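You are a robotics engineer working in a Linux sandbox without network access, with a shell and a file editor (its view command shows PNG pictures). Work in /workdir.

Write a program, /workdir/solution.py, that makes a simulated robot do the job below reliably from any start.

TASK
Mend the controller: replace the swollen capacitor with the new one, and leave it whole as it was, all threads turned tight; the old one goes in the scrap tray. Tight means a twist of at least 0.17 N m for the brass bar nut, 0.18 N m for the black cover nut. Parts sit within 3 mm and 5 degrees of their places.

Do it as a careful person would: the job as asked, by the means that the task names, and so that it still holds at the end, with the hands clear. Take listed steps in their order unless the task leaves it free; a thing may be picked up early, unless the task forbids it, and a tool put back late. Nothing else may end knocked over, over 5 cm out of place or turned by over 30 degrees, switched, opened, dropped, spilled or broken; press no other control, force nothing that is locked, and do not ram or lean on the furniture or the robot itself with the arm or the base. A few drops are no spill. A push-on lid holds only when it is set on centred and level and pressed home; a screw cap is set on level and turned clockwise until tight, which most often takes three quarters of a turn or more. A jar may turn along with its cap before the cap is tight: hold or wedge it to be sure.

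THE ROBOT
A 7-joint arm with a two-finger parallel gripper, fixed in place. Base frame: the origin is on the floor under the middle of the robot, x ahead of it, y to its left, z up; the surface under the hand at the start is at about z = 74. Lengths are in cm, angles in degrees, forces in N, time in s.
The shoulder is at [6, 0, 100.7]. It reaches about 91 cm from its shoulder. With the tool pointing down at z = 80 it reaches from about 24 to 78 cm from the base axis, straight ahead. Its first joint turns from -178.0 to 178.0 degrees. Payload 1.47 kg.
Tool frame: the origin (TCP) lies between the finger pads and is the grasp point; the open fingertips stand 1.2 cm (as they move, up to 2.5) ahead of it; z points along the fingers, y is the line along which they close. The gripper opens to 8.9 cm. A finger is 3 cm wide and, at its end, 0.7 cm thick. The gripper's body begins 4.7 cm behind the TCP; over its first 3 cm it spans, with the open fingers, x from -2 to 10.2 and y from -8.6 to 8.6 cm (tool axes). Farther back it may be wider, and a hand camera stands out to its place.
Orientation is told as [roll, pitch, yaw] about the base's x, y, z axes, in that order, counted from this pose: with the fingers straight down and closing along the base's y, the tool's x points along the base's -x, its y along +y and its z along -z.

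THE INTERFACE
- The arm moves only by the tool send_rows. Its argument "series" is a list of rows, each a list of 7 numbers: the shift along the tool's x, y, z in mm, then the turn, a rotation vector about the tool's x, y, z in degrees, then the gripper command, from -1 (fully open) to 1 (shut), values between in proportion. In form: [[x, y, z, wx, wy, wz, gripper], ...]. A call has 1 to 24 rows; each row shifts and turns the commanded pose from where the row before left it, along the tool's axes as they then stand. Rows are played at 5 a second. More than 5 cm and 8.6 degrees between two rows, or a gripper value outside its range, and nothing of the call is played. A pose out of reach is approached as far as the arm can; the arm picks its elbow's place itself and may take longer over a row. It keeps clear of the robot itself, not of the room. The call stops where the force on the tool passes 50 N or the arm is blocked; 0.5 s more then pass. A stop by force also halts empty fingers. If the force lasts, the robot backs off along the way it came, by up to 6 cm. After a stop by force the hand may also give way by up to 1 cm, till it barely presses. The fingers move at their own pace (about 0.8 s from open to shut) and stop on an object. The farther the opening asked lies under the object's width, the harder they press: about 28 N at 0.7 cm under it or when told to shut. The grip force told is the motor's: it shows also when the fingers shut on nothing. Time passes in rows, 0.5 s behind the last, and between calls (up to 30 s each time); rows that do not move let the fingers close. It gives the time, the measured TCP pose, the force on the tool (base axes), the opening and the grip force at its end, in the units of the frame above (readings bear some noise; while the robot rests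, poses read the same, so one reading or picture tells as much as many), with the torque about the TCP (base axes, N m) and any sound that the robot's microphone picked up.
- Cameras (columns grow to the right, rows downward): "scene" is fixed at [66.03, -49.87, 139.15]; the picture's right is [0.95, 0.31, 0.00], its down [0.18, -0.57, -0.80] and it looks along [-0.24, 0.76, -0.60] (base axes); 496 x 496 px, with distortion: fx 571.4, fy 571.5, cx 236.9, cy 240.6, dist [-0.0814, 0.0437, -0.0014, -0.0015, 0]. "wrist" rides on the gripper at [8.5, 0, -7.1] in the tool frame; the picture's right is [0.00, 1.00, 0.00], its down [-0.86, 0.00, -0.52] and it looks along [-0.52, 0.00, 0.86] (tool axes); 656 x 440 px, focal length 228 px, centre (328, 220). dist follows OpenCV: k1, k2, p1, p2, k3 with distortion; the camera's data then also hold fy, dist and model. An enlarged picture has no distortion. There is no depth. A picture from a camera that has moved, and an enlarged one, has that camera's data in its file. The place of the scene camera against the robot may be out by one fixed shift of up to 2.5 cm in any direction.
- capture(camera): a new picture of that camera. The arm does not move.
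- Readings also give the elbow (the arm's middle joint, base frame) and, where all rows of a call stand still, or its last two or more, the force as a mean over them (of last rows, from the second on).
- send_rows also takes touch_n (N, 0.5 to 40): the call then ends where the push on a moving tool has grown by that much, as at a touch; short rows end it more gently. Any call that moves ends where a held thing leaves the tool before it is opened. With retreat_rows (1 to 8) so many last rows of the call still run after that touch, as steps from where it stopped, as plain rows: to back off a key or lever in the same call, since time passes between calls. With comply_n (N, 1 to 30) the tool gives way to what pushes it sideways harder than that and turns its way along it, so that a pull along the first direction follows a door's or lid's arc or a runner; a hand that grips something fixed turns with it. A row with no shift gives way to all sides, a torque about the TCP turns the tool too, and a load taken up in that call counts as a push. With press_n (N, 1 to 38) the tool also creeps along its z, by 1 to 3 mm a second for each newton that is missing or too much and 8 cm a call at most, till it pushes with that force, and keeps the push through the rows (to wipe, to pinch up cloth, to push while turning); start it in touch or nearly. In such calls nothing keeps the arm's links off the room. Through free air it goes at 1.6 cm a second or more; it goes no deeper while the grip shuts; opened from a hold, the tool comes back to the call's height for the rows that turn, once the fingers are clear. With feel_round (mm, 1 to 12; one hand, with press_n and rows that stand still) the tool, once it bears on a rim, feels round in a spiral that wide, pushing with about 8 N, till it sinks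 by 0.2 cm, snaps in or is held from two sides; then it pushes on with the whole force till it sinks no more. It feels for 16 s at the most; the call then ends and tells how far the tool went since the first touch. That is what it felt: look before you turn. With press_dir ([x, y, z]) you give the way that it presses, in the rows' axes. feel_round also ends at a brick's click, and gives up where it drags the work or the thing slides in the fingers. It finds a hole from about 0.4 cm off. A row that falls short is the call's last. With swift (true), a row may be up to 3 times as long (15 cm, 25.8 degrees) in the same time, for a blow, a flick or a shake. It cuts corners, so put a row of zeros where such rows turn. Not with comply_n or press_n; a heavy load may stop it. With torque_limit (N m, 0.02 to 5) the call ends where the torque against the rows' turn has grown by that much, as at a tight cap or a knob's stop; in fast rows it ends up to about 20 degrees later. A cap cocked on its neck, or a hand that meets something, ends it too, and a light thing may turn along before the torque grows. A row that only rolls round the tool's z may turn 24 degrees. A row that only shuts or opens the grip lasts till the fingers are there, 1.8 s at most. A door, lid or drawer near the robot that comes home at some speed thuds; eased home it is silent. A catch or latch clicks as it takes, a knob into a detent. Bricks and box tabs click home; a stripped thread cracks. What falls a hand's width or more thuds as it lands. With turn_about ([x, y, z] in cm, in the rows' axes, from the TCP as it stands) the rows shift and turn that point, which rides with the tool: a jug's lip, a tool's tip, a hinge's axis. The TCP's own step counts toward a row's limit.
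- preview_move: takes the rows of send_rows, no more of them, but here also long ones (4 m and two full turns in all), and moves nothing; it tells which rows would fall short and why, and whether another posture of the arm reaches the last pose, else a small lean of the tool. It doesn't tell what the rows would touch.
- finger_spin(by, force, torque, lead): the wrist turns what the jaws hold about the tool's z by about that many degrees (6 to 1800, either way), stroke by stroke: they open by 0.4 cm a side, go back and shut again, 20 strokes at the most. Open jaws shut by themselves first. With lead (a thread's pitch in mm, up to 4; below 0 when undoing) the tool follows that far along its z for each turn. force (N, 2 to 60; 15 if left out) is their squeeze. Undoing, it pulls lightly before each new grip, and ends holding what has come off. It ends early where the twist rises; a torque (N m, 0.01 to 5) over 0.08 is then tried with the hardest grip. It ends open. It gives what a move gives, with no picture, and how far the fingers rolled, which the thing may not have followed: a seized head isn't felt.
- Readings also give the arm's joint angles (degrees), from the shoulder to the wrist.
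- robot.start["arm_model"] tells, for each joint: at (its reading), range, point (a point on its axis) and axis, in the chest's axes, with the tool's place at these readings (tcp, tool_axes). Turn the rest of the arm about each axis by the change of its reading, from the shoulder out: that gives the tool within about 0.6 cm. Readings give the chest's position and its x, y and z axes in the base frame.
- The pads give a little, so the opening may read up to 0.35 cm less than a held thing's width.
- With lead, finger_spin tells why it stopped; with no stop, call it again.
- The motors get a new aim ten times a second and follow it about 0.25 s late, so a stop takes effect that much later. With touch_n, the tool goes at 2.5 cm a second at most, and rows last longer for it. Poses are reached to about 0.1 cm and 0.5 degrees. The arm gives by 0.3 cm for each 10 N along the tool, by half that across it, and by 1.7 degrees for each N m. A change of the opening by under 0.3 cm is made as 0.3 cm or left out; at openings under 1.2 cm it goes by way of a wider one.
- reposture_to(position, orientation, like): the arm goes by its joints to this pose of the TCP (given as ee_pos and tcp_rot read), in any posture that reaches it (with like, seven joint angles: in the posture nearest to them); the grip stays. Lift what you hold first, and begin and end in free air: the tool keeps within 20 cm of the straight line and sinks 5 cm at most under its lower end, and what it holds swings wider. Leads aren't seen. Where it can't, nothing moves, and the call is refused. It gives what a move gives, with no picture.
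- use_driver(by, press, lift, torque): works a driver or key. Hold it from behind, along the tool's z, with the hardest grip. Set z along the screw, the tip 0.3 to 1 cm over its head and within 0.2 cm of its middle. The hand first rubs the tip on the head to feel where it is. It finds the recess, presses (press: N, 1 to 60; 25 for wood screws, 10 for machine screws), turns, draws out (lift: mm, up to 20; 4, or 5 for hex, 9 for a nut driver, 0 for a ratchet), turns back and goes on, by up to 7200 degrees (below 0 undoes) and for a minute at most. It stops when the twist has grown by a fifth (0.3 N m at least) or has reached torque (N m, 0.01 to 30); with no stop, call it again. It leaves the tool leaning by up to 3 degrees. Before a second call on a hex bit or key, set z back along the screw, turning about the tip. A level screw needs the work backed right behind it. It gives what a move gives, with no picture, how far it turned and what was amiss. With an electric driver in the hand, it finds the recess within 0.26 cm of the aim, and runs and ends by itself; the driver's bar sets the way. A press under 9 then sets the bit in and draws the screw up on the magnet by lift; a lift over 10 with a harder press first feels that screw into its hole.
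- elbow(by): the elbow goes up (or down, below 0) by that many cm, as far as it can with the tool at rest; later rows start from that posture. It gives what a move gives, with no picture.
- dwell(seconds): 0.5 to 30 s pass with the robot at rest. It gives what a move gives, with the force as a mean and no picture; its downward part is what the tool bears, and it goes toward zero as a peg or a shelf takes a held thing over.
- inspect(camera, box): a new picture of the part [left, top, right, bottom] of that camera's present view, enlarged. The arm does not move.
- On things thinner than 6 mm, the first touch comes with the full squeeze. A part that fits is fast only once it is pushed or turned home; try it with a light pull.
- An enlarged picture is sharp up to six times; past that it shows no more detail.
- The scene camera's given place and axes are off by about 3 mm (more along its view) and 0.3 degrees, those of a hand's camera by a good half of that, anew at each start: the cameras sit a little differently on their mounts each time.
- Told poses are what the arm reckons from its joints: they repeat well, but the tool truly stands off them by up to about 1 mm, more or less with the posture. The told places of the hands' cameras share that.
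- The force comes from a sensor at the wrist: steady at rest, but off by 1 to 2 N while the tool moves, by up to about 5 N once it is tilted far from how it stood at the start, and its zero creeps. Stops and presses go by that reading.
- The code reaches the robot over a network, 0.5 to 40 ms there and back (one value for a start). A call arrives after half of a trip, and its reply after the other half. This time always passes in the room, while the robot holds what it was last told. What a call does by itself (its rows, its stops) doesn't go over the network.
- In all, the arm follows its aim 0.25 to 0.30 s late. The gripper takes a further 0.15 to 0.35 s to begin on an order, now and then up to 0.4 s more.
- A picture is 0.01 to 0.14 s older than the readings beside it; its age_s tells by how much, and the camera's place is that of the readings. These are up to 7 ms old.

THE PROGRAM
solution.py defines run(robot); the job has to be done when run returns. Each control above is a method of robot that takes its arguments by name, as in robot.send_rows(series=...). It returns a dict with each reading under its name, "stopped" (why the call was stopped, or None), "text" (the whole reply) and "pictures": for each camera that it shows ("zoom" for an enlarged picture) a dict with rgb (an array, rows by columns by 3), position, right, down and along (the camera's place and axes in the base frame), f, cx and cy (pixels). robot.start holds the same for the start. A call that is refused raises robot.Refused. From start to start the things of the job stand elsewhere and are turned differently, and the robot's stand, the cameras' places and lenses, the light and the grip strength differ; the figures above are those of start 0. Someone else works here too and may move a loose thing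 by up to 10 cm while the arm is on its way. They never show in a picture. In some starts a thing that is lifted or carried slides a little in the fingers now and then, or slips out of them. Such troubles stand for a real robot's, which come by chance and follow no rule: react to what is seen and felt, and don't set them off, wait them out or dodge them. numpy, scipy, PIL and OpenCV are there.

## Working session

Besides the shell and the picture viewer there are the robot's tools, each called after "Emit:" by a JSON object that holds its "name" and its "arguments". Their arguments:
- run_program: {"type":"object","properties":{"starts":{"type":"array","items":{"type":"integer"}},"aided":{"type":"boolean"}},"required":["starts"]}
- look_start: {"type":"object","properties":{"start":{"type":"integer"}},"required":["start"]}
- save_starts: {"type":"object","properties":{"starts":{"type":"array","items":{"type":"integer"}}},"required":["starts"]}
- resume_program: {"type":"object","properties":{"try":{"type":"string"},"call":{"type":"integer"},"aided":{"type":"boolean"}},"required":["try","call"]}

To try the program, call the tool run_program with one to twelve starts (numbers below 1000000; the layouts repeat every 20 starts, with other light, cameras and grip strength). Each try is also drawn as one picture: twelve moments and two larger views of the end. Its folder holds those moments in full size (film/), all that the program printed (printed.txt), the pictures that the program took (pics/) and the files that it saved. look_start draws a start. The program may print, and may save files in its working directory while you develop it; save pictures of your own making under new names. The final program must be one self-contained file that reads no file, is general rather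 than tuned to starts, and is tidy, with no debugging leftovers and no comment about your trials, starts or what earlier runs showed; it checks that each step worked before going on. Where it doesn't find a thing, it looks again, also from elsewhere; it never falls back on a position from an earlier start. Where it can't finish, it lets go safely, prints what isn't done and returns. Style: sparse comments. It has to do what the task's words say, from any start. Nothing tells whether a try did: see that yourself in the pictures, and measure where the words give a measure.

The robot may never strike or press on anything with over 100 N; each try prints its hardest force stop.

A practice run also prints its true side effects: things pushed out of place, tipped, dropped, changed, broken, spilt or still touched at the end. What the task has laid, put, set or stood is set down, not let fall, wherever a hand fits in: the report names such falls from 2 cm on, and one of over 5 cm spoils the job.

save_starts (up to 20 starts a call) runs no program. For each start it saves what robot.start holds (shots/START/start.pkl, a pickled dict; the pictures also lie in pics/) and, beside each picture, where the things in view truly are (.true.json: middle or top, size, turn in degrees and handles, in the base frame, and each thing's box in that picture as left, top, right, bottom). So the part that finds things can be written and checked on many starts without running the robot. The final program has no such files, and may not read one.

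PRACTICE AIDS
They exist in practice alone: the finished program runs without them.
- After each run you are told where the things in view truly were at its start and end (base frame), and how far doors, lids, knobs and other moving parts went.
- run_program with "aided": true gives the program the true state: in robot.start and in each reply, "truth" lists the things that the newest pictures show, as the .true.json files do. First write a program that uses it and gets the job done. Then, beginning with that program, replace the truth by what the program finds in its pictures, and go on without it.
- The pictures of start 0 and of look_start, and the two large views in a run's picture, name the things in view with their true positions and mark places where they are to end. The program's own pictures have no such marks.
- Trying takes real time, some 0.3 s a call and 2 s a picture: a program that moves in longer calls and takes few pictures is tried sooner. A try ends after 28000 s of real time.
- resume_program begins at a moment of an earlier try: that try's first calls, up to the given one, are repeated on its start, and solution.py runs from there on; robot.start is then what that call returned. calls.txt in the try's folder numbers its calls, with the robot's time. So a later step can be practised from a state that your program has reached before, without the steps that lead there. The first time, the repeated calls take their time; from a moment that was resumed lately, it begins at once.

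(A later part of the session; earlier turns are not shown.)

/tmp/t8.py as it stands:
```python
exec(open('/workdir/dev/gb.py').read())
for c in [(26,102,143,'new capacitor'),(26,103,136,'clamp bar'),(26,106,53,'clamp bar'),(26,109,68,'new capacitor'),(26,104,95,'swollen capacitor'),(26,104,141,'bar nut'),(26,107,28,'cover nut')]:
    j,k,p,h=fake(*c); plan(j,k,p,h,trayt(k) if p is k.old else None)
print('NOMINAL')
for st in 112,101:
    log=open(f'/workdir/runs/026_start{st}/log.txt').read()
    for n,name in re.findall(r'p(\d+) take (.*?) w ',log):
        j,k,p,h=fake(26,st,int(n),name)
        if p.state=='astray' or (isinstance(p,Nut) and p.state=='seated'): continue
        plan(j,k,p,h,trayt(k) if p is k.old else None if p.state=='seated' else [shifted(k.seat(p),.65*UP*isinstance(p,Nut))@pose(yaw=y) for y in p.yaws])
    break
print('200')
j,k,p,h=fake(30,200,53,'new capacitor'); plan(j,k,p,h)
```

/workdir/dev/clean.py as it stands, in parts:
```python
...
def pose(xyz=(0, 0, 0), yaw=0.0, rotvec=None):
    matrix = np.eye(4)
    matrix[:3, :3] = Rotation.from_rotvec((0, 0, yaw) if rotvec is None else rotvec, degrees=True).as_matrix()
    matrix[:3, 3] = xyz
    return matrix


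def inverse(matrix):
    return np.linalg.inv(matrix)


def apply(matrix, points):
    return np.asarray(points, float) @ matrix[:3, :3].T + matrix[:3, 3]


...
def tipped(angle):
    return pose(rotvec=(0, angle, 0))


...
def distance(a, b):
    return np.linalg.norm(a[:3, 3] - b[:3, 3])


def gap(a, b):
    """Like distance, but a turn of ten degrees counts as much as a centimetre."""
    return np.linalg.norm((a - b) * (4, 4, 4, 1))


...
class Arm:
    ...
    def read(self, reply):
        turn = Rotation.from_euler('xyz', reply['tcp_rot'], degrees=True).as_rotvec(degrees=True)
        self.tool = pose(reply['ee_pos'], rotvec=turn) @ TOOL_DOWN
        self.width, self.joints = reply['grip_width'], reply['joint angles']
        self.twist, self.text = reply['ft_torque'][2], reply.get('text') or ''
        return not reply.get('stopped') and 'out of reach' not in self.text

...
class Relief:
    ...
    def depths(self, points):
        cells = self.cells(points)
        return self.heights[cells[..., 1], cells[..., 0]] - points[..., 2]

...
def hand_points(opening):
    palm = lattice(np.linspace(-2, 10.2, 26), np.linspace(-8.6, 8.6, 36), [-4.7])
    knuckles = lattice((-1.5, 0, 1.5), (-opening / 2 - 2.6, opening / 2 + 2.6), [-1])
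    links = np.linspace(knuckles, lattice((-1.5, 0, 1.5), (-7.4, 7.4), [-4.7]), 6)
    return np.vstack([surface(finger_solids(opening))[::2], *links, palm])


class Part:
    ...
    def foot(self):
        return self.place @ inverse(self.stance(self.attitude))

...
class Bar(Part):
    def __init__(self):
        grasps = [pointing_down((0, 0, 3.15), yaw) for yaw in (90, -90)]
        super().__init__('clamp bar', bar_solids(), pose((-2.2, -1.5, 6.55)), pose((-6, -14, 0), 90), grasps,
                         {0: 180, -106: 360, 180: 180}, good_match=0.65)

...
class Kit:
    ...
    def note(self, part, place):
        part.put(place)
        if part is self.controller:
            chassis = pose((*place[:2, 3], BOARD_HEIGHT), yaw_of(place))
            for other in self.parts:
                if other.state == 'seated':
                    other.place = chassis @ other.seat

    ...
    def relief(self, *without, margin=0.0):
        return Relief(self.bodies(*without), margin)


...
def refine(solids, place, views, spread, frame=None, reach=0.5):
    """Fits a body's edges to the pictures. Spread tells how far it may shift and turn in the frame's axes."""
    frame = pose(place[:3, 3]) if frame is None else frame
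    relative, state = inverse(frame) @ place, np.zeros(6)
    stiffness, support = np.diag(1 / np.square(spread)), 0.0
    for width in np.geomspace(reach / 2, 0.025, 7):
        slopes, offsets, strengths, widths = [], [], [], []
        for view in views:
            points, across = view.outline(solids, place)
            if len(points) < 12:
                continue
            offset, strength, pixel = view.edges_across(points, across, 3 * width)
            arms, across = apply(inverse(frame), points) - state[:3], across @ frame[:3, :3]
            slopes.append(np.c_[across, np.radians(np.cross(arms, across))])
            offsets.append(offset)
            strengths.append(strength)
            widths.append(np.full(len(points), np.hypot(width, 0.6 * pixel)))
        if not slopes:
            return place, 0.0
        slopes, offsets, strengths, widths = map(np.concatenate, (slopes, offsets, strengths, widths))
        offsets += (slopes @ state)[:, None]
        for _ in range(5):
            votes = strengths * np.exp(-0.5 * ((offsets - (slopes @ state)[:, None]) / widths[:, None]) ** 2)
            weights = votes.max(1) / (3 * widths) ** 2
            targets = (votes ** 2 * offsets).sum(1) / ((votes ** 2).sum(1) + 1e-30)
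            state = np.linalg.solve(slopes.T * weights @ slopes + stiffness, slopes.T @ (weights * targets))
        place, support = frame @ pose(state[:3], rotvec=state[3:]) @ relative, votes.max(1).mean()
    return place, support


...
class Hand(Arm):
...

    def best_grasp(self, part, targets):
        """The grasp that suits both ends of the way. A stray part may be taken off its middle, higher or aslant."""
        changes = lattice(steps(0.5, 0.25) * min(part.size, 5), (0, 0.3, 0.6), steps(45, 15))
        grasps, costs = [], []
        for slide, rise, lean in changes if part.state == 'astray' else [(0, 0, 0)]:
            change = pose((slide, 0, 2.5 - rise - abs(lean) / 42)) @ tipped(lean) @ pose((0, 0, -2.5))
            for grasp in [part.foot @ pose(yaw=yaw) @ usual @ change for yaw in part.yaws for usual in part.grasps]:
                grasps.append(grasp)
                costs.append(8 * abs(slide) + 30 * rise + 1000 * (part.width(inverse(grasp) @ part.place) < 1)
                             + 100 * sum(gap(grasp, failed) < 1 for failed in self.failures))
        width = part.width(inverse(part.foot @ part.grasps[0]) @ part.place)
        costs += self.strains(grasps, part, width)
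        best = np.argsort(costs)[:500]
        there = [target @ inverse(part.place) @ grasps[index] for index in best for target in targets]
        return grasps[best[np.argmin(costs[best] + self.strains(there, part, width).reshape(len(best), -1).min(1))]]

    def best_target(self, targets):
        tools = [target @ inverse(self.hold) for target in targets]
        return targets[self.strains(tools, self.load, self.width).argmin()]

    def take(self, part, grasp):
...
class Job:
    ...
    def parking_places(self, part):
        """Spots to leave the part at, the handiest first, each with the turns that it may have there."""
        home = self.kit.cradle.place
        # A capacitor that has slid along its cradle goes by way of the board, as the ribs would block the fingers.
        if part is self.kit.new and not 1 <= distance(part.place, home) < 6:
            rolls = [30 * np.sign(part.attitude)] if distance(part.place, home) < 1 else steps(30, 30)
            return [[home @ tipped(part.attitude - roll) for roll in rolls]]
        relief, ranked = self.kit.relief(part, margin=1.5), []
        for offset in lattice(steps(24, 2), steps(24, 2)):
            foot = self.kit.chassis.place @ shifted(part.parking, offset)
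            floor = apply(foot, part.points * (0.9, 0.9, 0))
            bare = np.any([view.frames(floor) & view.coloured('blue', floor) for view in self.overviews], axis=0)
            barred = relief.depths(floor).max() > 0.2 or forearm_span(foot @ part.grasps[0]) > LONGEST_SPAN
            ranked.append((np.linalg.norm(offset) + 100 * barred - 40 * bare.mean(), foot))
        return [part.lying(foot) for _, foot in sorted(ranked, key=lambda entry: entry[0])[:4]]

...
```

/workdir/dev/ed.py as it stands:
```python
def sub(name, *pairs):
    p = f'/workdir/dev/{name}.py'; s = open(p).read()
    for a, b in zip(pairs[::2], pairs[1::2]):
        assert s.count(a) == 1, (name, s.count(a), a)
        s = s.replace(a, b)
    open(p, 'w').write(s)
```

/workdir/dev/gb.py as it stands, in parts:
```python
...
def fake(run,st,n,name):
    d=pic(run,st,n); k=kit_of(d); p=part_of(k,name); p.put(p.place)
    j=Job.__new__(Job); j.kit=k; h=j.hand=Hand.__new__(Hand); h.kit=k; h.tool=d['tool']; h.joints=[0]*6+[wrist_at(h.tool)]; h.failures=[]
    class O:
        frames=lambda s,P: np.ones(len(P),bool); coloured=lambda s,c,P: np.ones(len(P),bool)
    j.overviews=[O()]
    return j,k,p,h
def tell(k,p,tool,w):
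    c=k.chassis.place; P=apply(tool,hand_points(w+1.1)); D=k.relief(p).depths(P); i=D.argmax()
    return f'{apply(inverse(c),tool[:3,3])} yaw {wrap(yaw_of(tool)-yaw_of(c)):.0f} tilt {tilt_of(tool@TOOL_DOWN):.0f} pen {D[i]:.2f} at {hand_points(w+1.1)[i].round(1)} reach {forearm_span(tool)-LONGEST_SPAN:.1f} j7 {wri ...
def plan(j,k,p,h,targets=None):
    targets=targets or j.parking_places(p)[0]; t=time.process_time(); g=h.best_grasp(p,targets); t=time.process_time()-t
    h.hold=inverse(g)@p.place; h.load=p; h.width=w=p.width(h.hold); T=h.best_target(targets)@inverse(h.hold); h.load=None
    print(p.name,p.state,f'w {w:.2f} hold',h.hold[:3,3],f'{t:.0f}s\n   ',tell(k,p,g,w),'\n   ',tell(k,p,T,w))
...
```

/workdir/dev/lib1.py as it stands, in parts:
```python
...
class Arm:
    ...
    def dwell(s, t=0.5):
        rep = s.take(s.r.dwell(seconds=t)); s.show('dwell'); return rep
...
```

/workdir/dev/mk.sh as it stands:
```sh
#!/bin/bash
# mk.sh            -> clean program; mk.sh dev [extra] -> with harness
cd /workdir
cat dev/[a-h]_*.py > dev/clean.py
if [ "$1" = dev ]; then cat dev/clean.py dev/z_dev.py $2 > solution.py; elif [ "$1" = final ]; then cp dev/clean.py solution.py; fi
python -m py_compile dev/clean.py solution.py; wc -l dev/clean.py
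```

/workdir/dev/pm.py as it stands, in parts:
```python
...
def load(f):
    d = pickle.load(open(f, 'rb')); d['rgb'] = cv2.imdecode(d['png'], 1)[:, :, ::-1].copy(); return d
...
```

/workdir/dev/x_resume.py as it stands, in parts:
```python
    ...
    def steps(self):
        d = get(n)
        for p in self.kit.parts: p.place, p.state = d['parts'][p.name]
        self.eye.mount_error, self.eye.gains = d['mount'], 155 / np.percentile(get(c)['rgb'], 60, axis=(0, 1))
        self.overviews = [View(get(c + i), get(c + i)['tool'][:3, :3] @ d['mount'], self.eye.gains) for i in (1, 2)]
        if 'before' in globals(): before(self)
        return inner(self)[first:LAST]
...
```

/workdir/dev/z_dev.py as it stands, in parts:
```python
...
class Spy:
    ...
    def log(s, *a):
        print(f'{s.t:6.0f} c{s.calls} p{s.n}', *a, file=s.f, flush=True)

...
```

```bash
cd /workdir && for p in "023_start5 142" "024_start114 113" "026_start101 152" "027_start106 183" "027_start114 124" "030_start201 445" "030_start218 331" "032_start312 875" "032_start317 905" "032_start317 402"; do set -- $p; echo "== $1"; if [ -f runs/$1/joints.txt ]; then awk -v a=$(($2-5)) -v b=$2 '$1>=a && $1<=b' runs/$1/joints.txt | sed -E 's/\] \[[^]]*\] \[[^]]*\]/]/' | cut -c1-150; else sed -n "$(($2-4)),$(($2+1))p" runs/$1/calls.txt | cut -c1-200; fi; grep "left the tool" runs/$1/log.txt | cut -c1-120 | head -3; done
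```

```text
== 023_start5
138 257.1 s send_rows
139 258.4 s send_rows
140 263.6 s send_rows
141 266.4 s send_rows
142 267.7 s send_rows
143 271.0 s send_rows
   266 c141 p23 STOP stopped in row 11: the held thing left the tool; the commanded pose is now the measured one [0.1, -
== 024_start114
109 202.9 s send_rows
110 208.2 s send_rows
111 209.2 s send_rows
112 212.2 s send_rows
113 213.6 s send_rows
114 216.2 s send_rows
   212 c112 p19 STOP stopped in row 8: the held thing left the tool; the commanded pose is now the measured one [-0.1, 0
== 026_start101
148 269.0 s send_rows
149 270.8 s send_rows
150 272.2 s send_rows
151 273.8 s send_rows
152 275.2 s send_rows
153 276.0 s send_rows
   274 c151 p26 STOP stopped in row 4: the held thing left the tool; the commanded pose is now the measured one [-0.4, -
== 027_start106
179 328.0 s send_rows
180 331.1 s send_rows
181 332.5 s send_rows
182 335.3 s send_rows
183 336.7 s send_rows
184 338.3 s send_rows
   335 c182 p32 STOP stopped in row 7: the held thing left the tool; the commanded pose is now the measured one [0.2, -0
== 027_start114
120 216.7 s send_rows
121 222.1 s send_rows
122 222.8 s send_rows
123 225.9 s send_rows
124 227.3 s send_rows
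125 230.0 s send_rows
   226 c123 p22 STOP stopped in row 8: the held thing left the tool; the commanded pose is now the measured one [-0.1, 0
== 030_start201
440 send_rows [58.85, 30.06, 86.92] 5.56 [-0.4, 0.6, 0.1] [-0.08, -0.06, 0.0]
441 send_rows [58.76, 30.07, 83.05] 5.56 [-0.3, 0.3, 0.3] [-0.04, -0.05, 0.0]
442 send_rows [58.72, 30.06, 78.78] 5.56 [-0.1, 0.2, 0.3] [-0.02, -0.02, 0.0]
443 send_rows [58.71, 30.06, 78.79] 4.48 [-0.2, 0.5, 0.4] [-0.04, -0.08, 0.01]
444 send_rows [58.79, 30.08, 83.37] 3.4 [-0.3, 0.4, 0.4] [-0.06, -0.05, 0.0]
445 send_rows [58.78, 30.06, 83.32] 5.44 [-0.5, 0.4, 0.0] [-0.06, -0.07, 0.0]
   752 c444 p60 STOP stopped in row 5: the held thing left the tool; the commanded pose is now the measured one [-0.3, 0
== 030_start218
326 send_rows [52.06, 18.85, 86.13] 2.28 [-0.4, -0.3, 0.1] [0.02, -0.06, 0.01]
327 send_rows [52.12, 18.89, 83.6] 2.28 [0.2, 0.0, 0.5] [0.01, 0.0, 0.0]
328 send_rows [52.12, 18.89, 83.71] 1.19 [0.0, -0.1, 0.6] [0.02, -0.04, 0.0]
329 send_rows [52.17, 18.96, 86.25] 1.19 [0.0, -0.1, -0.3] [0.0, -0.01, 0.0]
330 send_rows [46.5, 16.37, 86.19] 0.0 [-0.1, 0.0, 0.8] [0.01, -0.02, 0.0]
331 send_rows [46.5, 16.36, 86.19] 2.21 [0.2, 0.0, 0.5] [0.01, 0.01, 0.0]
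   566 c330 p36 STOP stopped in row 6: the held thing left the tool; the commanded pose is now the measured one [-0.1, 0
== 032_start312
870 send_rows [75.79, 19.46, 86.93] 5.6 [0.4, 0.2, -0.2] [-0.01, 0.04, -0.03]
871 send_rows [76.1, 19.51, 83.62] 5.6 [0.5, 0.8, 0.3] [-0.09, 0.06, -0.04]
872 send_rows [76.04, 19.54, 78.99] 5.6 [0.6, 0.4, -0.2] [-0.05, 0.07, -0.04]
873 send_rows [76.07, 19.6, 79.11] 4.48 [0.7, 2.4, 2.0] [-0.02, 0.09, -0.07]
874 send_rows [76.03, 19.58, 82.95] 3.28 [0.4, 0.4, 0.3] [-0.04, 0.07, -0.04]
875 send_rows [76.03, 19.59, 82.97] 5.44 [0.6, 0.5, -0.1] [-0.05, 0.07, -0.05]
  1803 c874 p153 STOP stopped in row 4: the held thing left the tool; the commanded pose is now the measured one [0.4, 0
== 032_start317
900 send_rows [70.94, 26.72, 86.84] 5.58 [-0.5, 0.4, 0.2] [-0.06, -0.07, 0.0]
901 send_rows [71.43, 26.91, 83.03] 5.58 [-0.3, 0.2, 0.0] [-0.02, -0.04, 0.0]
902 send_rows [71.84, 27.1, 78.59] 5.58 [-0.1, 0.2, 0.0] [-0.02, -0.01, 0.01]
903 send_rows [71.8, 27.1, 78.54] 4.49 [0.3, 0.1, 0.0] [0.05, 0.04, 0.0]
904 send_rows [71.31, 26.97, 83.89] 3.28 [0.0, 0.1, 0.0] [0.0, 0.01, 0.0]
905 send_rows [71.31, 26.96, 83.89] 5.42 [0.2, 0.0, -0.1] [0.01, 0.03, 0.0]
   746 c401 p50 STOP stopped in row 1: the held thing left the tool; the commanded pose is now the measured one [-0.4, 0
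  1886 c904 p156 STOP stopped in row 6: the held thing left the tool; the commanded pose is now the measured one [0.0, 0
== 032_start317
397 send_rows [39.23, 51.7, 89.52] 3.59 [-0.1, 0.4, -0.5] [0.01, 0.09, 0.03]
398 send_rows [39.14, 51.82, 86.65] 3.59 [-0.3, 0.5, -0.5] [0.02, 0.08, 0.02]
399 send_rows [39.16, 51.81, 86.64] 2.46 [-0.2, 0.3, -0.4] [0.03, 0.07, 0.0]
400 send_rows [39.16, 51.74, 89.4] 2.38 [-0.3, 0.5, -0.6] [0.03, 0.09, 0.02]
401 send_rows [39.01, 51.98, 89.35] 0.0 [-0.4, 0.1, -0.2] [0.01, 0.04, -0.02]
402 send_rows [39.01, 51.98, 89.35] 3.47 [-0.4, 0.3, -0.2] [-0.01, 0.03, -0.01]
   746 c401 p50 STOP stopped in row 1: the held thing left the tool; the commanded pose is now the measured one [-0.4, 0
  1886 c904 p156 STOP stopped in row 6: the held thing left the tool; the commanded pose is now the measured one [0.0, 0
```

```bash
cd /workdir && cat dev/xb.py dev/ed.py dev/x_resume.py; cat > /tmp/t20.py <<'E'
exec(open('/workdir/dev/gb.py').read())
j,k,p,h=fake(32,310,111,'new capacitor'); plan(j,k,p,h)
w=4.52; R=k.relief(p); out=[]
for slide in steps(4.5,.5):
  for rise in (0,.3,.6,.9):
    for lean in steps(60,15):
      ch=pose((slide,0,2.5-rise-abs(lean)/42))@tipped(lean)@pose((0,0,-2.5))
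      for i,u in enumerate(p.grasps):
        g=p.foot@u@ch; P=hand_points(w+1.1) if not out else P
        D=R.depths(apply(g,P)); out.append((D.max(),slide,rise,lean,i,g))
out.sort(key=lambda e:e[0])
seen=set()
for d,s,r,l,i,g in out:
    key=(s*(1 if i%2 else -1),r)
    if key in seen: continue
    seen.add(key); print(round(d,2),key,l,i,tell(k,p,g,w), apply(inverse(p.place),apply(g,(0,0,1.8))))
    if len(seen)>14: break
E
OMP_NUM_THREADS=1 python /tmp/t20.py
```

```text
# offline bench for Eye.examine / Eye.spot
exec(open('/workdir/dev/rv.py').read())
import re, os
CENTRE = {'cover': (0, 0, 5.6), 'chassis': (0, 0, 5.2), 'scrap tray': (0, 0, 1.7), 'new capacitor': (0, .6, 0), 'swollen capacitor': (0, .6, 0)}
def cases(runs, kind='examine'):
    for f in sorted(sum((glob.glob(f'/workdir/runs/{r:03d}_start*') for r in runs),[])):
        run,st=map(int,re.search(r'(\d+)_start(\d+)',f).groups())
        log=open(f+'/log.txt').read()
        pat=r'p(\d+) examine (.*?) (True|False|\d\.\d\d)' if kind=='examine' else r'p(\d+) accept (.*?) (True|False) (?:1v|\[[\d.]+\])'
        for n,name,ok in re.findall(pat,log): yield run,st,int(n),name,ok
class FakeEye(Eye):
    def __init__(s,run,st,ns,name):
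        s.d=[pic(run,st,n) for n in ns]; s.kit=kit_of(s.d[0]); s.part=part_of(s.kit,name)
        log=open(f'/workdir/runs/{run:03d}_start{st}/log.txt').read()
        c=re.search(r'p(\d+) calibrate',log); c=int(c.group(1)) if c else 999
        s.gains=s.d[0]['gains'] if 'gains' in s.d[0] else 155/np.percentile(pic(run,st,c)['rgb'],60,axis=(0,1)) if ns[0]>c else 1.0
        s.views=[view_of(d,s.kit,s.part) for d in s.d]
        for v in s.views: v.gains=s.gains
        s.hand=type('H',(),{'load':s.d[0]['load']}); s.queue=list(s.views); s.truth=s.d[-1]['known'].get(NAMES[name]); s.ranked=[]
    def view_of(s,*a,**k): return s.queue.pop(0) if s.queue else s.views[0]
    def accept(s,part,m,place):
        s.ranked=[(m,place)]; return Eye.accept(s,part,m,place)
    def err(s,place): return np.linalg.norm(apply(place,CENTRE.get(s.part.name,(0,0,0)))-s.truth['centre'])
    def report(s,k=3): return ' | '.join(f'{m:.2f} e{s.err(p):.2f} t{tilt_of(p):.0f}' for m,p in s.ranked[:k])+f'  true tilt {s.truth["tilt"]}'
def exam(run,st,n,name):
    e=FakeEye(run,st,range(n-(2 if run<26 else 3 if run<32 else 4),n+1),name); e.start=e.err(e.part.place); t=time.process_time(); e.ok=e.accept(e.part,*e.examine(e.part,e.part.place)); e.cpu=time.process_time()-t; return e
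def spotc(run,st,n,name):
    e=FakeEye(run,st,[n],name); e.start=e.err(e.part.place); e.ok=e.spot(e.part); return e
def sub(name, *pairs):
    p = f'/workdir/dev/{name}.py'; s = open(p).read()
    for a, b in zip(pairs[::2], pairs[1::2]):
        assert s.count(a) == 1, (name, s.count(a), a)
        s = s.replace(a, b)
    open(p, 'w').write(s)


def prepare():
    import sys, re; sys.path.insert(0, '/workdir/dev')
    from pm import load
    folder, n, first = RESUME
    log = open(f'/workdir/runs/{folder}/log.txt').read()
    c = int(re.findall(r'p(\d+) calibrate', log)[-1])
    get = lambda i: load(f'/workdir/runs/{folder}/{i:03d}.pkl')
    inner = Job.steps
    def steps(self):
        d = get(n)
        for p in self.kit.parts: p.place, p.state = d['parts'][p.name]
        self.eye.mount_error, self.eye.gains = d['mount'], 155 / np.percentile(get(c)['rgb'], 60, axis=(0, 1))
        self.overviews = [View(get(c + i), get(c + i)['tool'][:3, :3] @ d['mount'], self.eye.gains) for i in (1, 2)]
        if 'before' in globals(): before(self)
        return inner(self)[first:LAST]
    Job.steps = steps

LAST = None
new capacitor astray w 4.52 hold [-0.39 -0.    2.04] 2s
    [0.08 5.38 5.64] yaw 136 tilt 15 pen 2.15 at [0.1 2.8 1.9] reach -10.6 j7 123 
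    [22.81  4.78  4.61] yaw 0 tilt 16 pen -2.12 at [-1.5  3.5  1.9] reach -3.5 j7 -122
-0.75 (np.float64(-4.0), 0.9) 30 30 [0.99 1.65 5.03] yaw 126 tilt 35 pen -0.75 at [-1.5  3.5  1.9] reach -23.4 j7 132 [-0.84 -4.15 -0.37]
-0.7 (np.float64(-3.5), 0.9) 30 22 [0.84 2.15 5.26] yaw 127 tilt 31 pen -0.70 at [ 0.9 -3.5  1.9] reach -21.8 j7 131 [-0.88 -3.65 -0.28]
-0.64 (np.float64(4.5), 0.9) 30 29 [-1.62  7.16  6.59] yaw -44 tilt 44 pen -0.64 at [-1.1 -3.5  1.9] reach -19.8 j7 -54 [-0.86  3.65  0.33]
-0.58 (np.float64(-4.5), 0.9) 45 30 [0.99 1.69 5.  ] yaw 126 tilt 43 pen -0.58 at [-1.5  3.5  1.9] reach -17.4 j7 132 [-1.07 -4.51 -0.47]
-0.55 (np.float64(-3.0), 0.9) -15 31 [0.76 1.99 5.03] yaw -54 tilt 32 pen -0.55 at [ 2.9 -8.6 -4.7] reach -28.3 j7 -47 [-0.58 -3.32 -0.26]
-0.44 (np.float64(4.0), 0.9) 15 16 [-2.85  7.9   6.83] yaw 134 tilt 5 pen -0.44 at [-0.8  2.9  1.9] reach -12.7 j7 129 [-0.62  3.68  0.13]
-0.41 (np.float64(-4.0), 0.6) 30 30 [1.08 1.8  4.78] yaw 126 tilt 35 pen -0.41 at [ 0.1 -3.5  1.9] reach -23.3 j7 132 [-0.57 -4.15 -0.25]
-0.38 (np.float64(2.5), 0.9) 15 24 [-1.67  7.    6.49] yaw 135 tilt 10 pen -0.38 at [-1.3  2.8  1.9] reach -11.4 j7 127 [-0.6   2.18  0.2 ]
-0.35 (np.float64(4.5), 0.6) 30 29 [-1.71  7.16  6.31] yaw -44 tilt 44 pen -0.35 at [-1.1 -3.5  1.9] reach -19.8 j7 -54 [-0.58  3.65  0.22]
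-0.34 (np.float64(3.0), 0.9) 15 20 [-2.09  7.27  6.61] yaw 135 tilt 7 pen -0.34 at [-1.3  2.8  1.9] reach -12.3 j7 128 [-0.61  2.68  0.16]
-0.34 (np.float64(-3.5), 0.6) 30 26 [0.82 2.22 4.95] yaw 127 tilt 33 pen -0.34 at [-2.   8.6 -4.7] reach -22.3 j7 132 [-0.58 -3.65 -0.22]
-0.33 (np.float64(3.5), 0.9) 15 20 [-2.42  7.63  6.71] yaw 135 tilt 7 pen -0.33 at [-2.  -8.6 -4.7] reach -11.9 j7 128 [-0.61  3.18  0.16]
-0.3 (np.float64(-3.0), 0.6) -15 31 [0.84 2.14 4.78] yaw -54 tilt 32 pen -0.30 at [ 2.9 -8.6 -4.7] reach -28.1 j7 -48 [-0.3  -3.32 -0.14]
-0.22 (np.float64(-4.5), 0.6) 45 30 [1.07 1.84 4.76] yaw 126 tilt 43 pen -0.22 at [-0.7 -3.5  1.9] reach -17.2 j7 132 [-0.79 -4.51 -0.35]
-0.16 (np.float64(-4.0), 0.3) 30 30 [1.16 1.95 4.54] yaw 126 tilt 35 pen -0.16 at [ 0.1 -3.5  1.9] reach -23.1 j7 132 [-0.29 -4.15 -0.13]
```

```bash
cd /workdir && cp dev/x_drop.py dev/x_drop_travel.py && cat > dev/x_drop.py <<'E'


def prepare():
    rng = np.random.default_rng(int(SPY.start['pictures']['scene']['rgb'].sum()) + SEED)
    left = {}
    def hook(kw):
        h = SPY.job and SPY.job.hand
        if not h or not h.load or h.load.state != 'held': return
        names = [f.name for f in traceback.extract_stack()]
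        key = (h.load.name, 'fit' in names)
        if 'travel' not in names:
            if key in left: left[key] = 1e9
            return
        if key not in left: left[key] = rng.uniform(0.6, 4) if rng.random() < CHANCE else 1e9
        rows = [list(r) for r in kw['series']]; per = 0.4 if 'touch_n' in kw else 0.2
        k = int(max(left[key], 0) / per)
        if k >= len(rows):
            left[key] -= per * len(rows) + 0.5
            return
        left[key] = 1e9
        rows = rows[:k + 2]
        for r in rows[k:]: r[6] = 1 - 2 * (h.width + 1.5) / 8.9
        SPY.log('INJECT drop', key, k, len(kw['series']), 'slow' if per > .3 else 'fast')
        SPY.r.send_rows(**dict(kw, series=rows)); SPY.r.dwell(seconds=1)
        rep = SPY.r.send_rows(series=[[0, 0, 0, 0, 0, 0, rows[-1][6]]]); SPY.calls += 3; SPY.note(rep)
        return dict(rep, text='the held thing left the tool', stopped='left the tool')
    SPY.hook = hook


SEED = 1
CHANCE = 0.5
E
python - <<'E'
exec(open('/workdir/dev/ed.py').read())
sub('d_parts', "{0: 180, -106: 360, 180: 180}, good_match=0.65)", "{0: 180, **dict.fromkeys((-106, -35, -70, -143), 360), 180: 180}, good_match=0.65)")
sub('f_hand', "steps(0.5, 0.25) * min", "steps(0.6, 0.2) * min")
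sub('h_job', '''        home = self.kit.cradle.place
        # A capacitor that has slid along its cradle goes by way of the board, as the ribs would block the fingers.
        if part is self.kit.new and not 1 <= distance(part.place, home) < 6:
            rolls = [30 * np.sign(part.attitude)] if distance(part.place, home) < 1 else steps(30, 30)
            return [[home @ tipped(part.attitude - roll) for roll in rolls]]
        relief, ranked''', '''        home = self.kit.cradle.place
        if part is not self.kit.new:
            return self.free_spots(part)
        if distance(part.place, home) < 1:
            return [[home @ tipped(part.attitude - 30 * np.sign(part.attitude))]]
        # The board serves as a halt where the cradle's ribs would block the fingers.
        halt = [place for place in self.free_spots(part)[0] if gap(place, part.place) > 5]
        return [[home @ tipped(part.attitude + roll) for roll in steps(30, 30)] + halt]

    def free_spots(self, part):
        relief, ranked''', "for _ in range(5):\n            try:", "for _ in range(7):\n            try:")
E
bash dev/mk.sh; cat >> /tmp/t8.py <<'E'
for c in [(32,310,111,'new capacitor'),(32,312,142,'new capacitor'),(32,317,127,'new capacitor'),(32,304,46,'clamp bar'),(32,304,67,'clamp bar')]:
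    j,k,p,h=fake(*c); print(c,p.attitude); plan(j,k,p,h)
E
OMP_NUM_THREADS=1 python /tmp/t8.py
```

```text
1193 dev/clean.py
new capacitor astray w 4.51 hold [1.62 0.   2.27] 2s
    [15.19  6.24  3.83] yaw -126 tilt 19 pen -1.02 at [-1.5  3.5  1.9] reach -20.1 j7 3 
    [31.13  5.65  3.99] yaw 90 tilt 19 pen -0.44 at [-1.5  5.4 -1. ] reach -2.8 j7 135
clamp bar astray w 2.20 hold [2.1  0.   2.62] 0s
    [-5.9  -8.55  4.36] yaw -99 tilt 18 pen -0.24 at [0.5 1.6 2.2] reach -31.7 j7 18 
    [ -7.35 -14.     4.02] yaw -180 tilt 15 pen -0.77 at [ 4.3 -8.1 -4.7] reach -30.5 j7 102
clamp bar astray w 2.20 hold [2.1  0.   2.62] 0s
    [-5.45 -8.38  4.13] yaw -102 tilt 18 pen 0.11 at [0.5 2.4 2.2] reach -40.3 j7 6 
    [ -7.35 -14.     4.02] yaw -180 tilt 15 pen -0.77 at [ 4.3 -8.6 -4.7] reach -38.1 j7 86
new capacitor astray w 4.52 hold [ 0.39 -0.    2.04] 2s
    [14.08 -5.33  5.56] yaw -111 tilt 6 pen -0.50 at [-1.3  2.8  1.9] reach -25.0 j7 5 
    [22.4   4.61  4.7 ] yaw -0 tilt 16 pen -0.69 at [10.2  8.6 -4.7] reach -11.3 j7 -111
swollen capacitor astray w 4.51 hold [0.5 0.  1.5] 2s
    [ 3.35 -6.54  5.47] yaw -16 tilt 13 pen -1.11 at [-1.   7.6 -4.7] reach -32.6 j7 -93 
    [ 25.09 -10.73   4.08] yaw 0 tilt 3 pen -1.67 at [-1.6 -3.5  1.9] reach -21.6 j7 -134
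bar nut astray w 2.50 hold [0.   0.   1.95] 0s
    [  2.49 -11.39   3.05] yaw -91 tilt 0 pen -0.25 at [ 8.7 -5.2 -4.7] reach -33.5 j7 -19 
    [  5.  -12.5   3.2] yaw 0 tilt 0 pen -1.12 at [-1.3 -1.9  2.2] reach -33.6 j7 -114
cover nut astray w 3.20 hold [-0.91  0.    2.8 ] 3s
    [10.25  2.76 13.45] yaw -101 tilt 5 pen -1.63 at [ 1.6 -2.2  2.1] reach -3.0 j7 -13 
    [16.03 -2.3   3.88] yaw -30 tilt 30 pen -0.77 at [ 4.8 -7.6 -4.7] reach -7.0 j7 -91
NOMINAL
cover seated w 1.40 hold [-0.7 -0.  11.9] 0s
    [-0.7 -0.  12.5] yaw 0 tilt 0 pen -2.75 at [ 1.3 -1.2  2.2] reach -9.2 j7 -101 
    [-26.7   2.   11.9] yaw 0 tilt 0 pen -9.75 at [-1.3 -1.3  2.2] reach -6.6 j7 -76
clamp bar seated w 1.20 hold [-0.    0.    2.15] 0s
    [-2.2 -1.5  8.7] yaw -90 tilt 0 pen -0.99 at [-1.3 -1.2  2.2] reach -11.7 j7 -10 
    [ -6.   -14.     3.15] yaw -180 tilt 0 pen -1.00 at [-1.3 -1.2  2.2] reach -25.1 j7 82
swollen capacitor seated w 4.52 hold [-0.5  0.   1.2] 0s
    [-4.55 -1.5   4.4 ] yaw 0 tilt 0 pen -1.40 at [ 1.5  5.4 -1. ] reach -12.5 j7 -97 
    [ 24.03 -10.63   3.72] yaw -0 tilt 0 pen -1.54 at [-1.3 -2.9  1.9] reach -10.3 j7 -126
new capacitor parked w 4.52 hold [-0.5  0.   1.2] 0s
    [22.06  4.32  3.68] yaw -0 tilt 6 pen -1.51 at [-1.6 -3.5  1.9] reach -1.0 j7 -118 
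    [-4.55 -1.63  4.39] yaw 0 tilt 6 pen -1.61 at [-1.6 -3.5  1.9] reach -15.2 j7 -97
new capacitor parked w 4.52 hold [-0.5  0.   1.2] 0s
    [21.92  4.29  3.65] yaw 0 tilt 6 pen 0.91 at [1.6 3.  1.9] reach -1.0 j7 -118 
    [-4.55 -1.63  4.39] yaw 0 tilt 6 pen -1.61 at [-1.6 -3.5  1.9] reach -15.2 j7 -97
clamp bar parked w 1.20 hold [-0.    0.    2.15] 0s
    [ -6.04 -12.97   3.15] yaw 180 tilt 0 pen -1.00 at [-1.3 -1.2  2.2] reach -24.1 j7 83 
    [-2.2 -1.5  8.7] yaw -90 tilt 0 pen -0.99 at [-1.3 -1.2  2.2] reach -11.7 j7 -10
clamp bar parked w 1.20 hold [0.   0.   2.15] 0s
    [ -5.42 -11.24   3.08] yaw -165 tilt 0 pen -0.93 at [-1.3 -1.2  2.2] reach -22.3 j7 67 
    [-2.2 -1.5  8.7] yaw -90 tilt 0 pen -0.99 at [-1.3 -1.2  2.2] reach -11.7 j7 -10
bar nut parked w 2.50 hold [-0.   -0.    2.05] 0s
    [  4.89 -12.38   2.9 ] yaw 23 tilt 0 pen -0.82 at [-1.3 -1.9  2.2] reach -21.0 j7 -133 
    [-2.2 -5.7  9.4] yaw -60 tilt 0 pen -1.38 at [1.3 1.9 2.2] reach -15.7 j7 -40
bar nut parked w 2.50 hold [-0.    0.    2.05] 0s
    [  4.97 -12.49   2.74] yaw 8 tilt 0 pen -0.66 at [-1.3 -1.9  2.2] reach -21.1 j7 -118 
    [-2.2 -5.7  9.4] yaw -60 tilt 0 pen -1.38 at [1.3 1.9 2.2] reach -15.7 j7 -40
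cover parked w 1.40 hold [-0.7  0.  11.9] 0s
    [-26.79   2.36  11.9 ] yaw 0 tilt 0 pen -9.75 at [-1.3 -1.3  2.2] reach -6.5 j7 -77 
    [-0.7  0.  12.5] yaw 0 tilt 0 pen -2.75 at [ 1.3 -1.2  2.2] reach -9.4 j7 -101
cover nut parked w 3.20 hold [0.  0.  1.9] 0s
    [15.59 -1.35  2.9 ] yaw -174 tilt 0 pen -0.61 at [ 1.7  4.5 -0.9] reach -6.8 j7 59 
    [ 5.5   0.   13.15] yaw 0 tilt 0 pen -1.45 at [-1.3 -2.2  2.1] reach -7.8 j7 -106
200
new capacitor astray w 4.52 hold [2.5 0.  1.2] 2s
    [16.68  4.52  3.75] yaw -180 tilt 0 pen -1.93 at [-1.3 -2.9  1.9] reach -11.6 j7 59 
    [31.5   1.    3.46] yaw -90 tilt 0 pen -1.52 at [ 0.6 -5.4 -1.1] reach -5.6 j7 -43
(32, 310, 111, 'new capacitor') 90
new capacitor astray w 4.52 hold [3.29 0.   1.26] 2s
    [1.47 2.65 5.07] yaw -49 tilt 9 pen 1.04 at [-1.3  2.8  1.9] reach -21.5 j7 -54 
    [31.5   0.65  4.33] yaw -90 tilt 15 pen -2.07 at [ 1.1 -5.4 -1.1] reach -2.4 j7 -40
(32, 312, 142, 'new capacitor') 60
new capacitor astray w 4.52 hold [3.14 0.   0.68] 2s
    [-5.16 -1.66  4.58] yaw -177 tilt 15 pen -1.50 at [-1.5  3.5  1.9] reach -15.8 j7 81 
    [ 11.35 -19.35   3.72] yaw -90 tilt 16 pen -2.13 at [ 1.6 -3.4  1.9] reach -19.8 j7 -30
(32, 317, 127, 'new capacitor') -30
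new capacitor astray w 4.52 hold [0.32 0.   1.75] 2s
    [-4.11 -1.53  5.87] yaw 159 tilt 10 pen -1.82 at [ 8.7 -5.7 -4.7] reach -12.6 j7 111 
    [ 11.69 -16.35   4.02] yaw -90 tilt 16 pen -0.91 at [ 1.7  4.9 -1.1] reach -16.0 j7 -19
(32, 304, 46, 'clamp bar') -70
clamp bar astray w 2.63 hold [-0.   -0.    1.77] 0s
    [  0.47 -12.75   2.97] yaw 31 tilt 17 pen -0.25 at [-1.6 -2.6  2.2] reach -39.9 j7 -138 
    [ -6.   -14.     3.15] yaw 180 tilt 0 pen -1.09 at [-1.3 -2.   2.2] reach -38.1 j7 83
(32, 304, 67, 'clamp bar') -70
clamp bar astray w 2.63 hold [-0.    0.    1.77] 0s
    [  0.72 -13.09   2.99] yaw 35 tilt 13 pen -0.42 at [-1.6 -2.6  2.2] reach -38.8 j7 -142 
    [ -6.   -14.     3.15] yaw 180 tilt 0 pen -1.09 at [-1.3 -2.   2.2] reach -38.1 j7 83
```

```bash
cd /workdir && python - <<'E'
exec(open('/workdir/dev/ed.py').read())
sub('f_hand', '''    def best_grasp(self, part, targets):''', '''    def placing_strains(self, targets, holds, part, width):
        """The strain for each hold and target; targets away from the first count as detours."""
        strains = self.strains([target @ inverse(hold) for hold in holds for target in targets], part, width)
        return strains.reshape(len(holds), -1) + [30 * (distance(target, targets[0]) > 3) for target in targets]

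    def best_grasp(self, part, targets):''',
'''        there = [target @ inverse(part.place) @ grasps[index] for index in best for target in targets]
        return grasps[best[np.argmin(costs[best] + self.strains(there, part, width).reshape(len(best), -1).min(1))]]
''', '''        holds = [inverse(grasps[index]) @ part.place for index in best]
        return grasps[best[np.argmin(costs[best] + self.placing_strains(targets, holds, part, width).min(1))]]
''', '''        tools = [target @ inverse(self.hold) for target in targets]
        return targets[self.strains(tools, self.load, self.width).argmin()]
''', '''        return targets[self.placing_strains(targets, [self.hold], self.load, self.width).argmin()]
''')
E
bash dev/mk.sh dev dev/x_drop.py; OMP_NUM_THREADS=1 python /tmp/t8.py | tail -24
```

```text
1197 dev/clean.py
200
new capacitor astray w 4.52 hold [2.5 0.  1.2] 2s
    [16.68  4.52  3.75] yaw -180 tilt 0 pen -1.93 at [-1.3 -2.9  1.9] reach -11.6 j7 59 
    [31.5   1.    3.46] yaw -90 tilt 0 pen -1.52 at [ 0.6 -5.4 -1.1] reach -5.6 j7 -43
(32, 310, 111, 'new capacitor') 90
new capacitor astray w 4.52 hold [3.29 0.   1.26] 2s
    [1.47 2.65 5.07] yaw -49 tilt 9 pen 1.04 at [-1.3  2.8  1.9] reach -21.5 j7 -54 
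    [31.5   0.65  4.33] yaw -90 tilt 15 pen -2.07 at [ 1.1 -5.4 -1.1] reach -2.4 j7 -40
(32, 312, 142, 'new capacitor') 60
new capacitor astray w 4.52 hold [3.14 0.   0.68] 2s
    [-5.16 -1.66  4.58] yaw -177 tilt 15 pen -1.50 at [-1.5  3.5  1.9] reach -15.8 j7 81 
    [ 11.35 -19.35   3.72] yaw -90 tilt 16 pen -2.13 at [ 1.6 -3.4  1.9] reach -19.8 j7 -30
(32, 317, 127, 'new capacitor') -30
new capacitor astray w 4.52 hold [0.32 0.   1.75] 2s
    [-4.11 -1.53  5.87] yaw 159 tilt 10 pen -1.82 at [ 8.7 -5.7 -4.7] reach -12.6 j7 111 
    [ 11.69 -16.35   4.02] yaw -90 tilt 16 pen -0.91 at [ 1.7  4.9 -1.1] reach -16.0 j7 -19
(32, 304, 46, 'clamp bar') -70
clamp bar astray w 2.63 hold [-0.   -0.    1.77] 0s
    [  0.47 -12.75   2.97] yaw 31 tilt 17 pen -0.25 at [-1.6 -2.6  2.2] reach -39.9 j7 -138 
    [ -6.   -14.     3.15] yaw 180 tilt 0 pen -1.09 at [-1.3 -2.   2.2] reach -38.1 j7 83
(32, 304, 67, 'clamp bar') -70
clamp bar astray w 2.63 hold [-0.    0.    1.77] 0s
    [  0.72 -13.09   2.99] yaw 35 tilt 13 pen -0.42 at [-1.6 -2.6  2.2] reach -38.8 j7 -142 
    [ -6.   -14.     3.15] yaw 180 tilt 0 pen -1.09 at [-1.3 -2.   2.2] reach -38.1 j7 83
```

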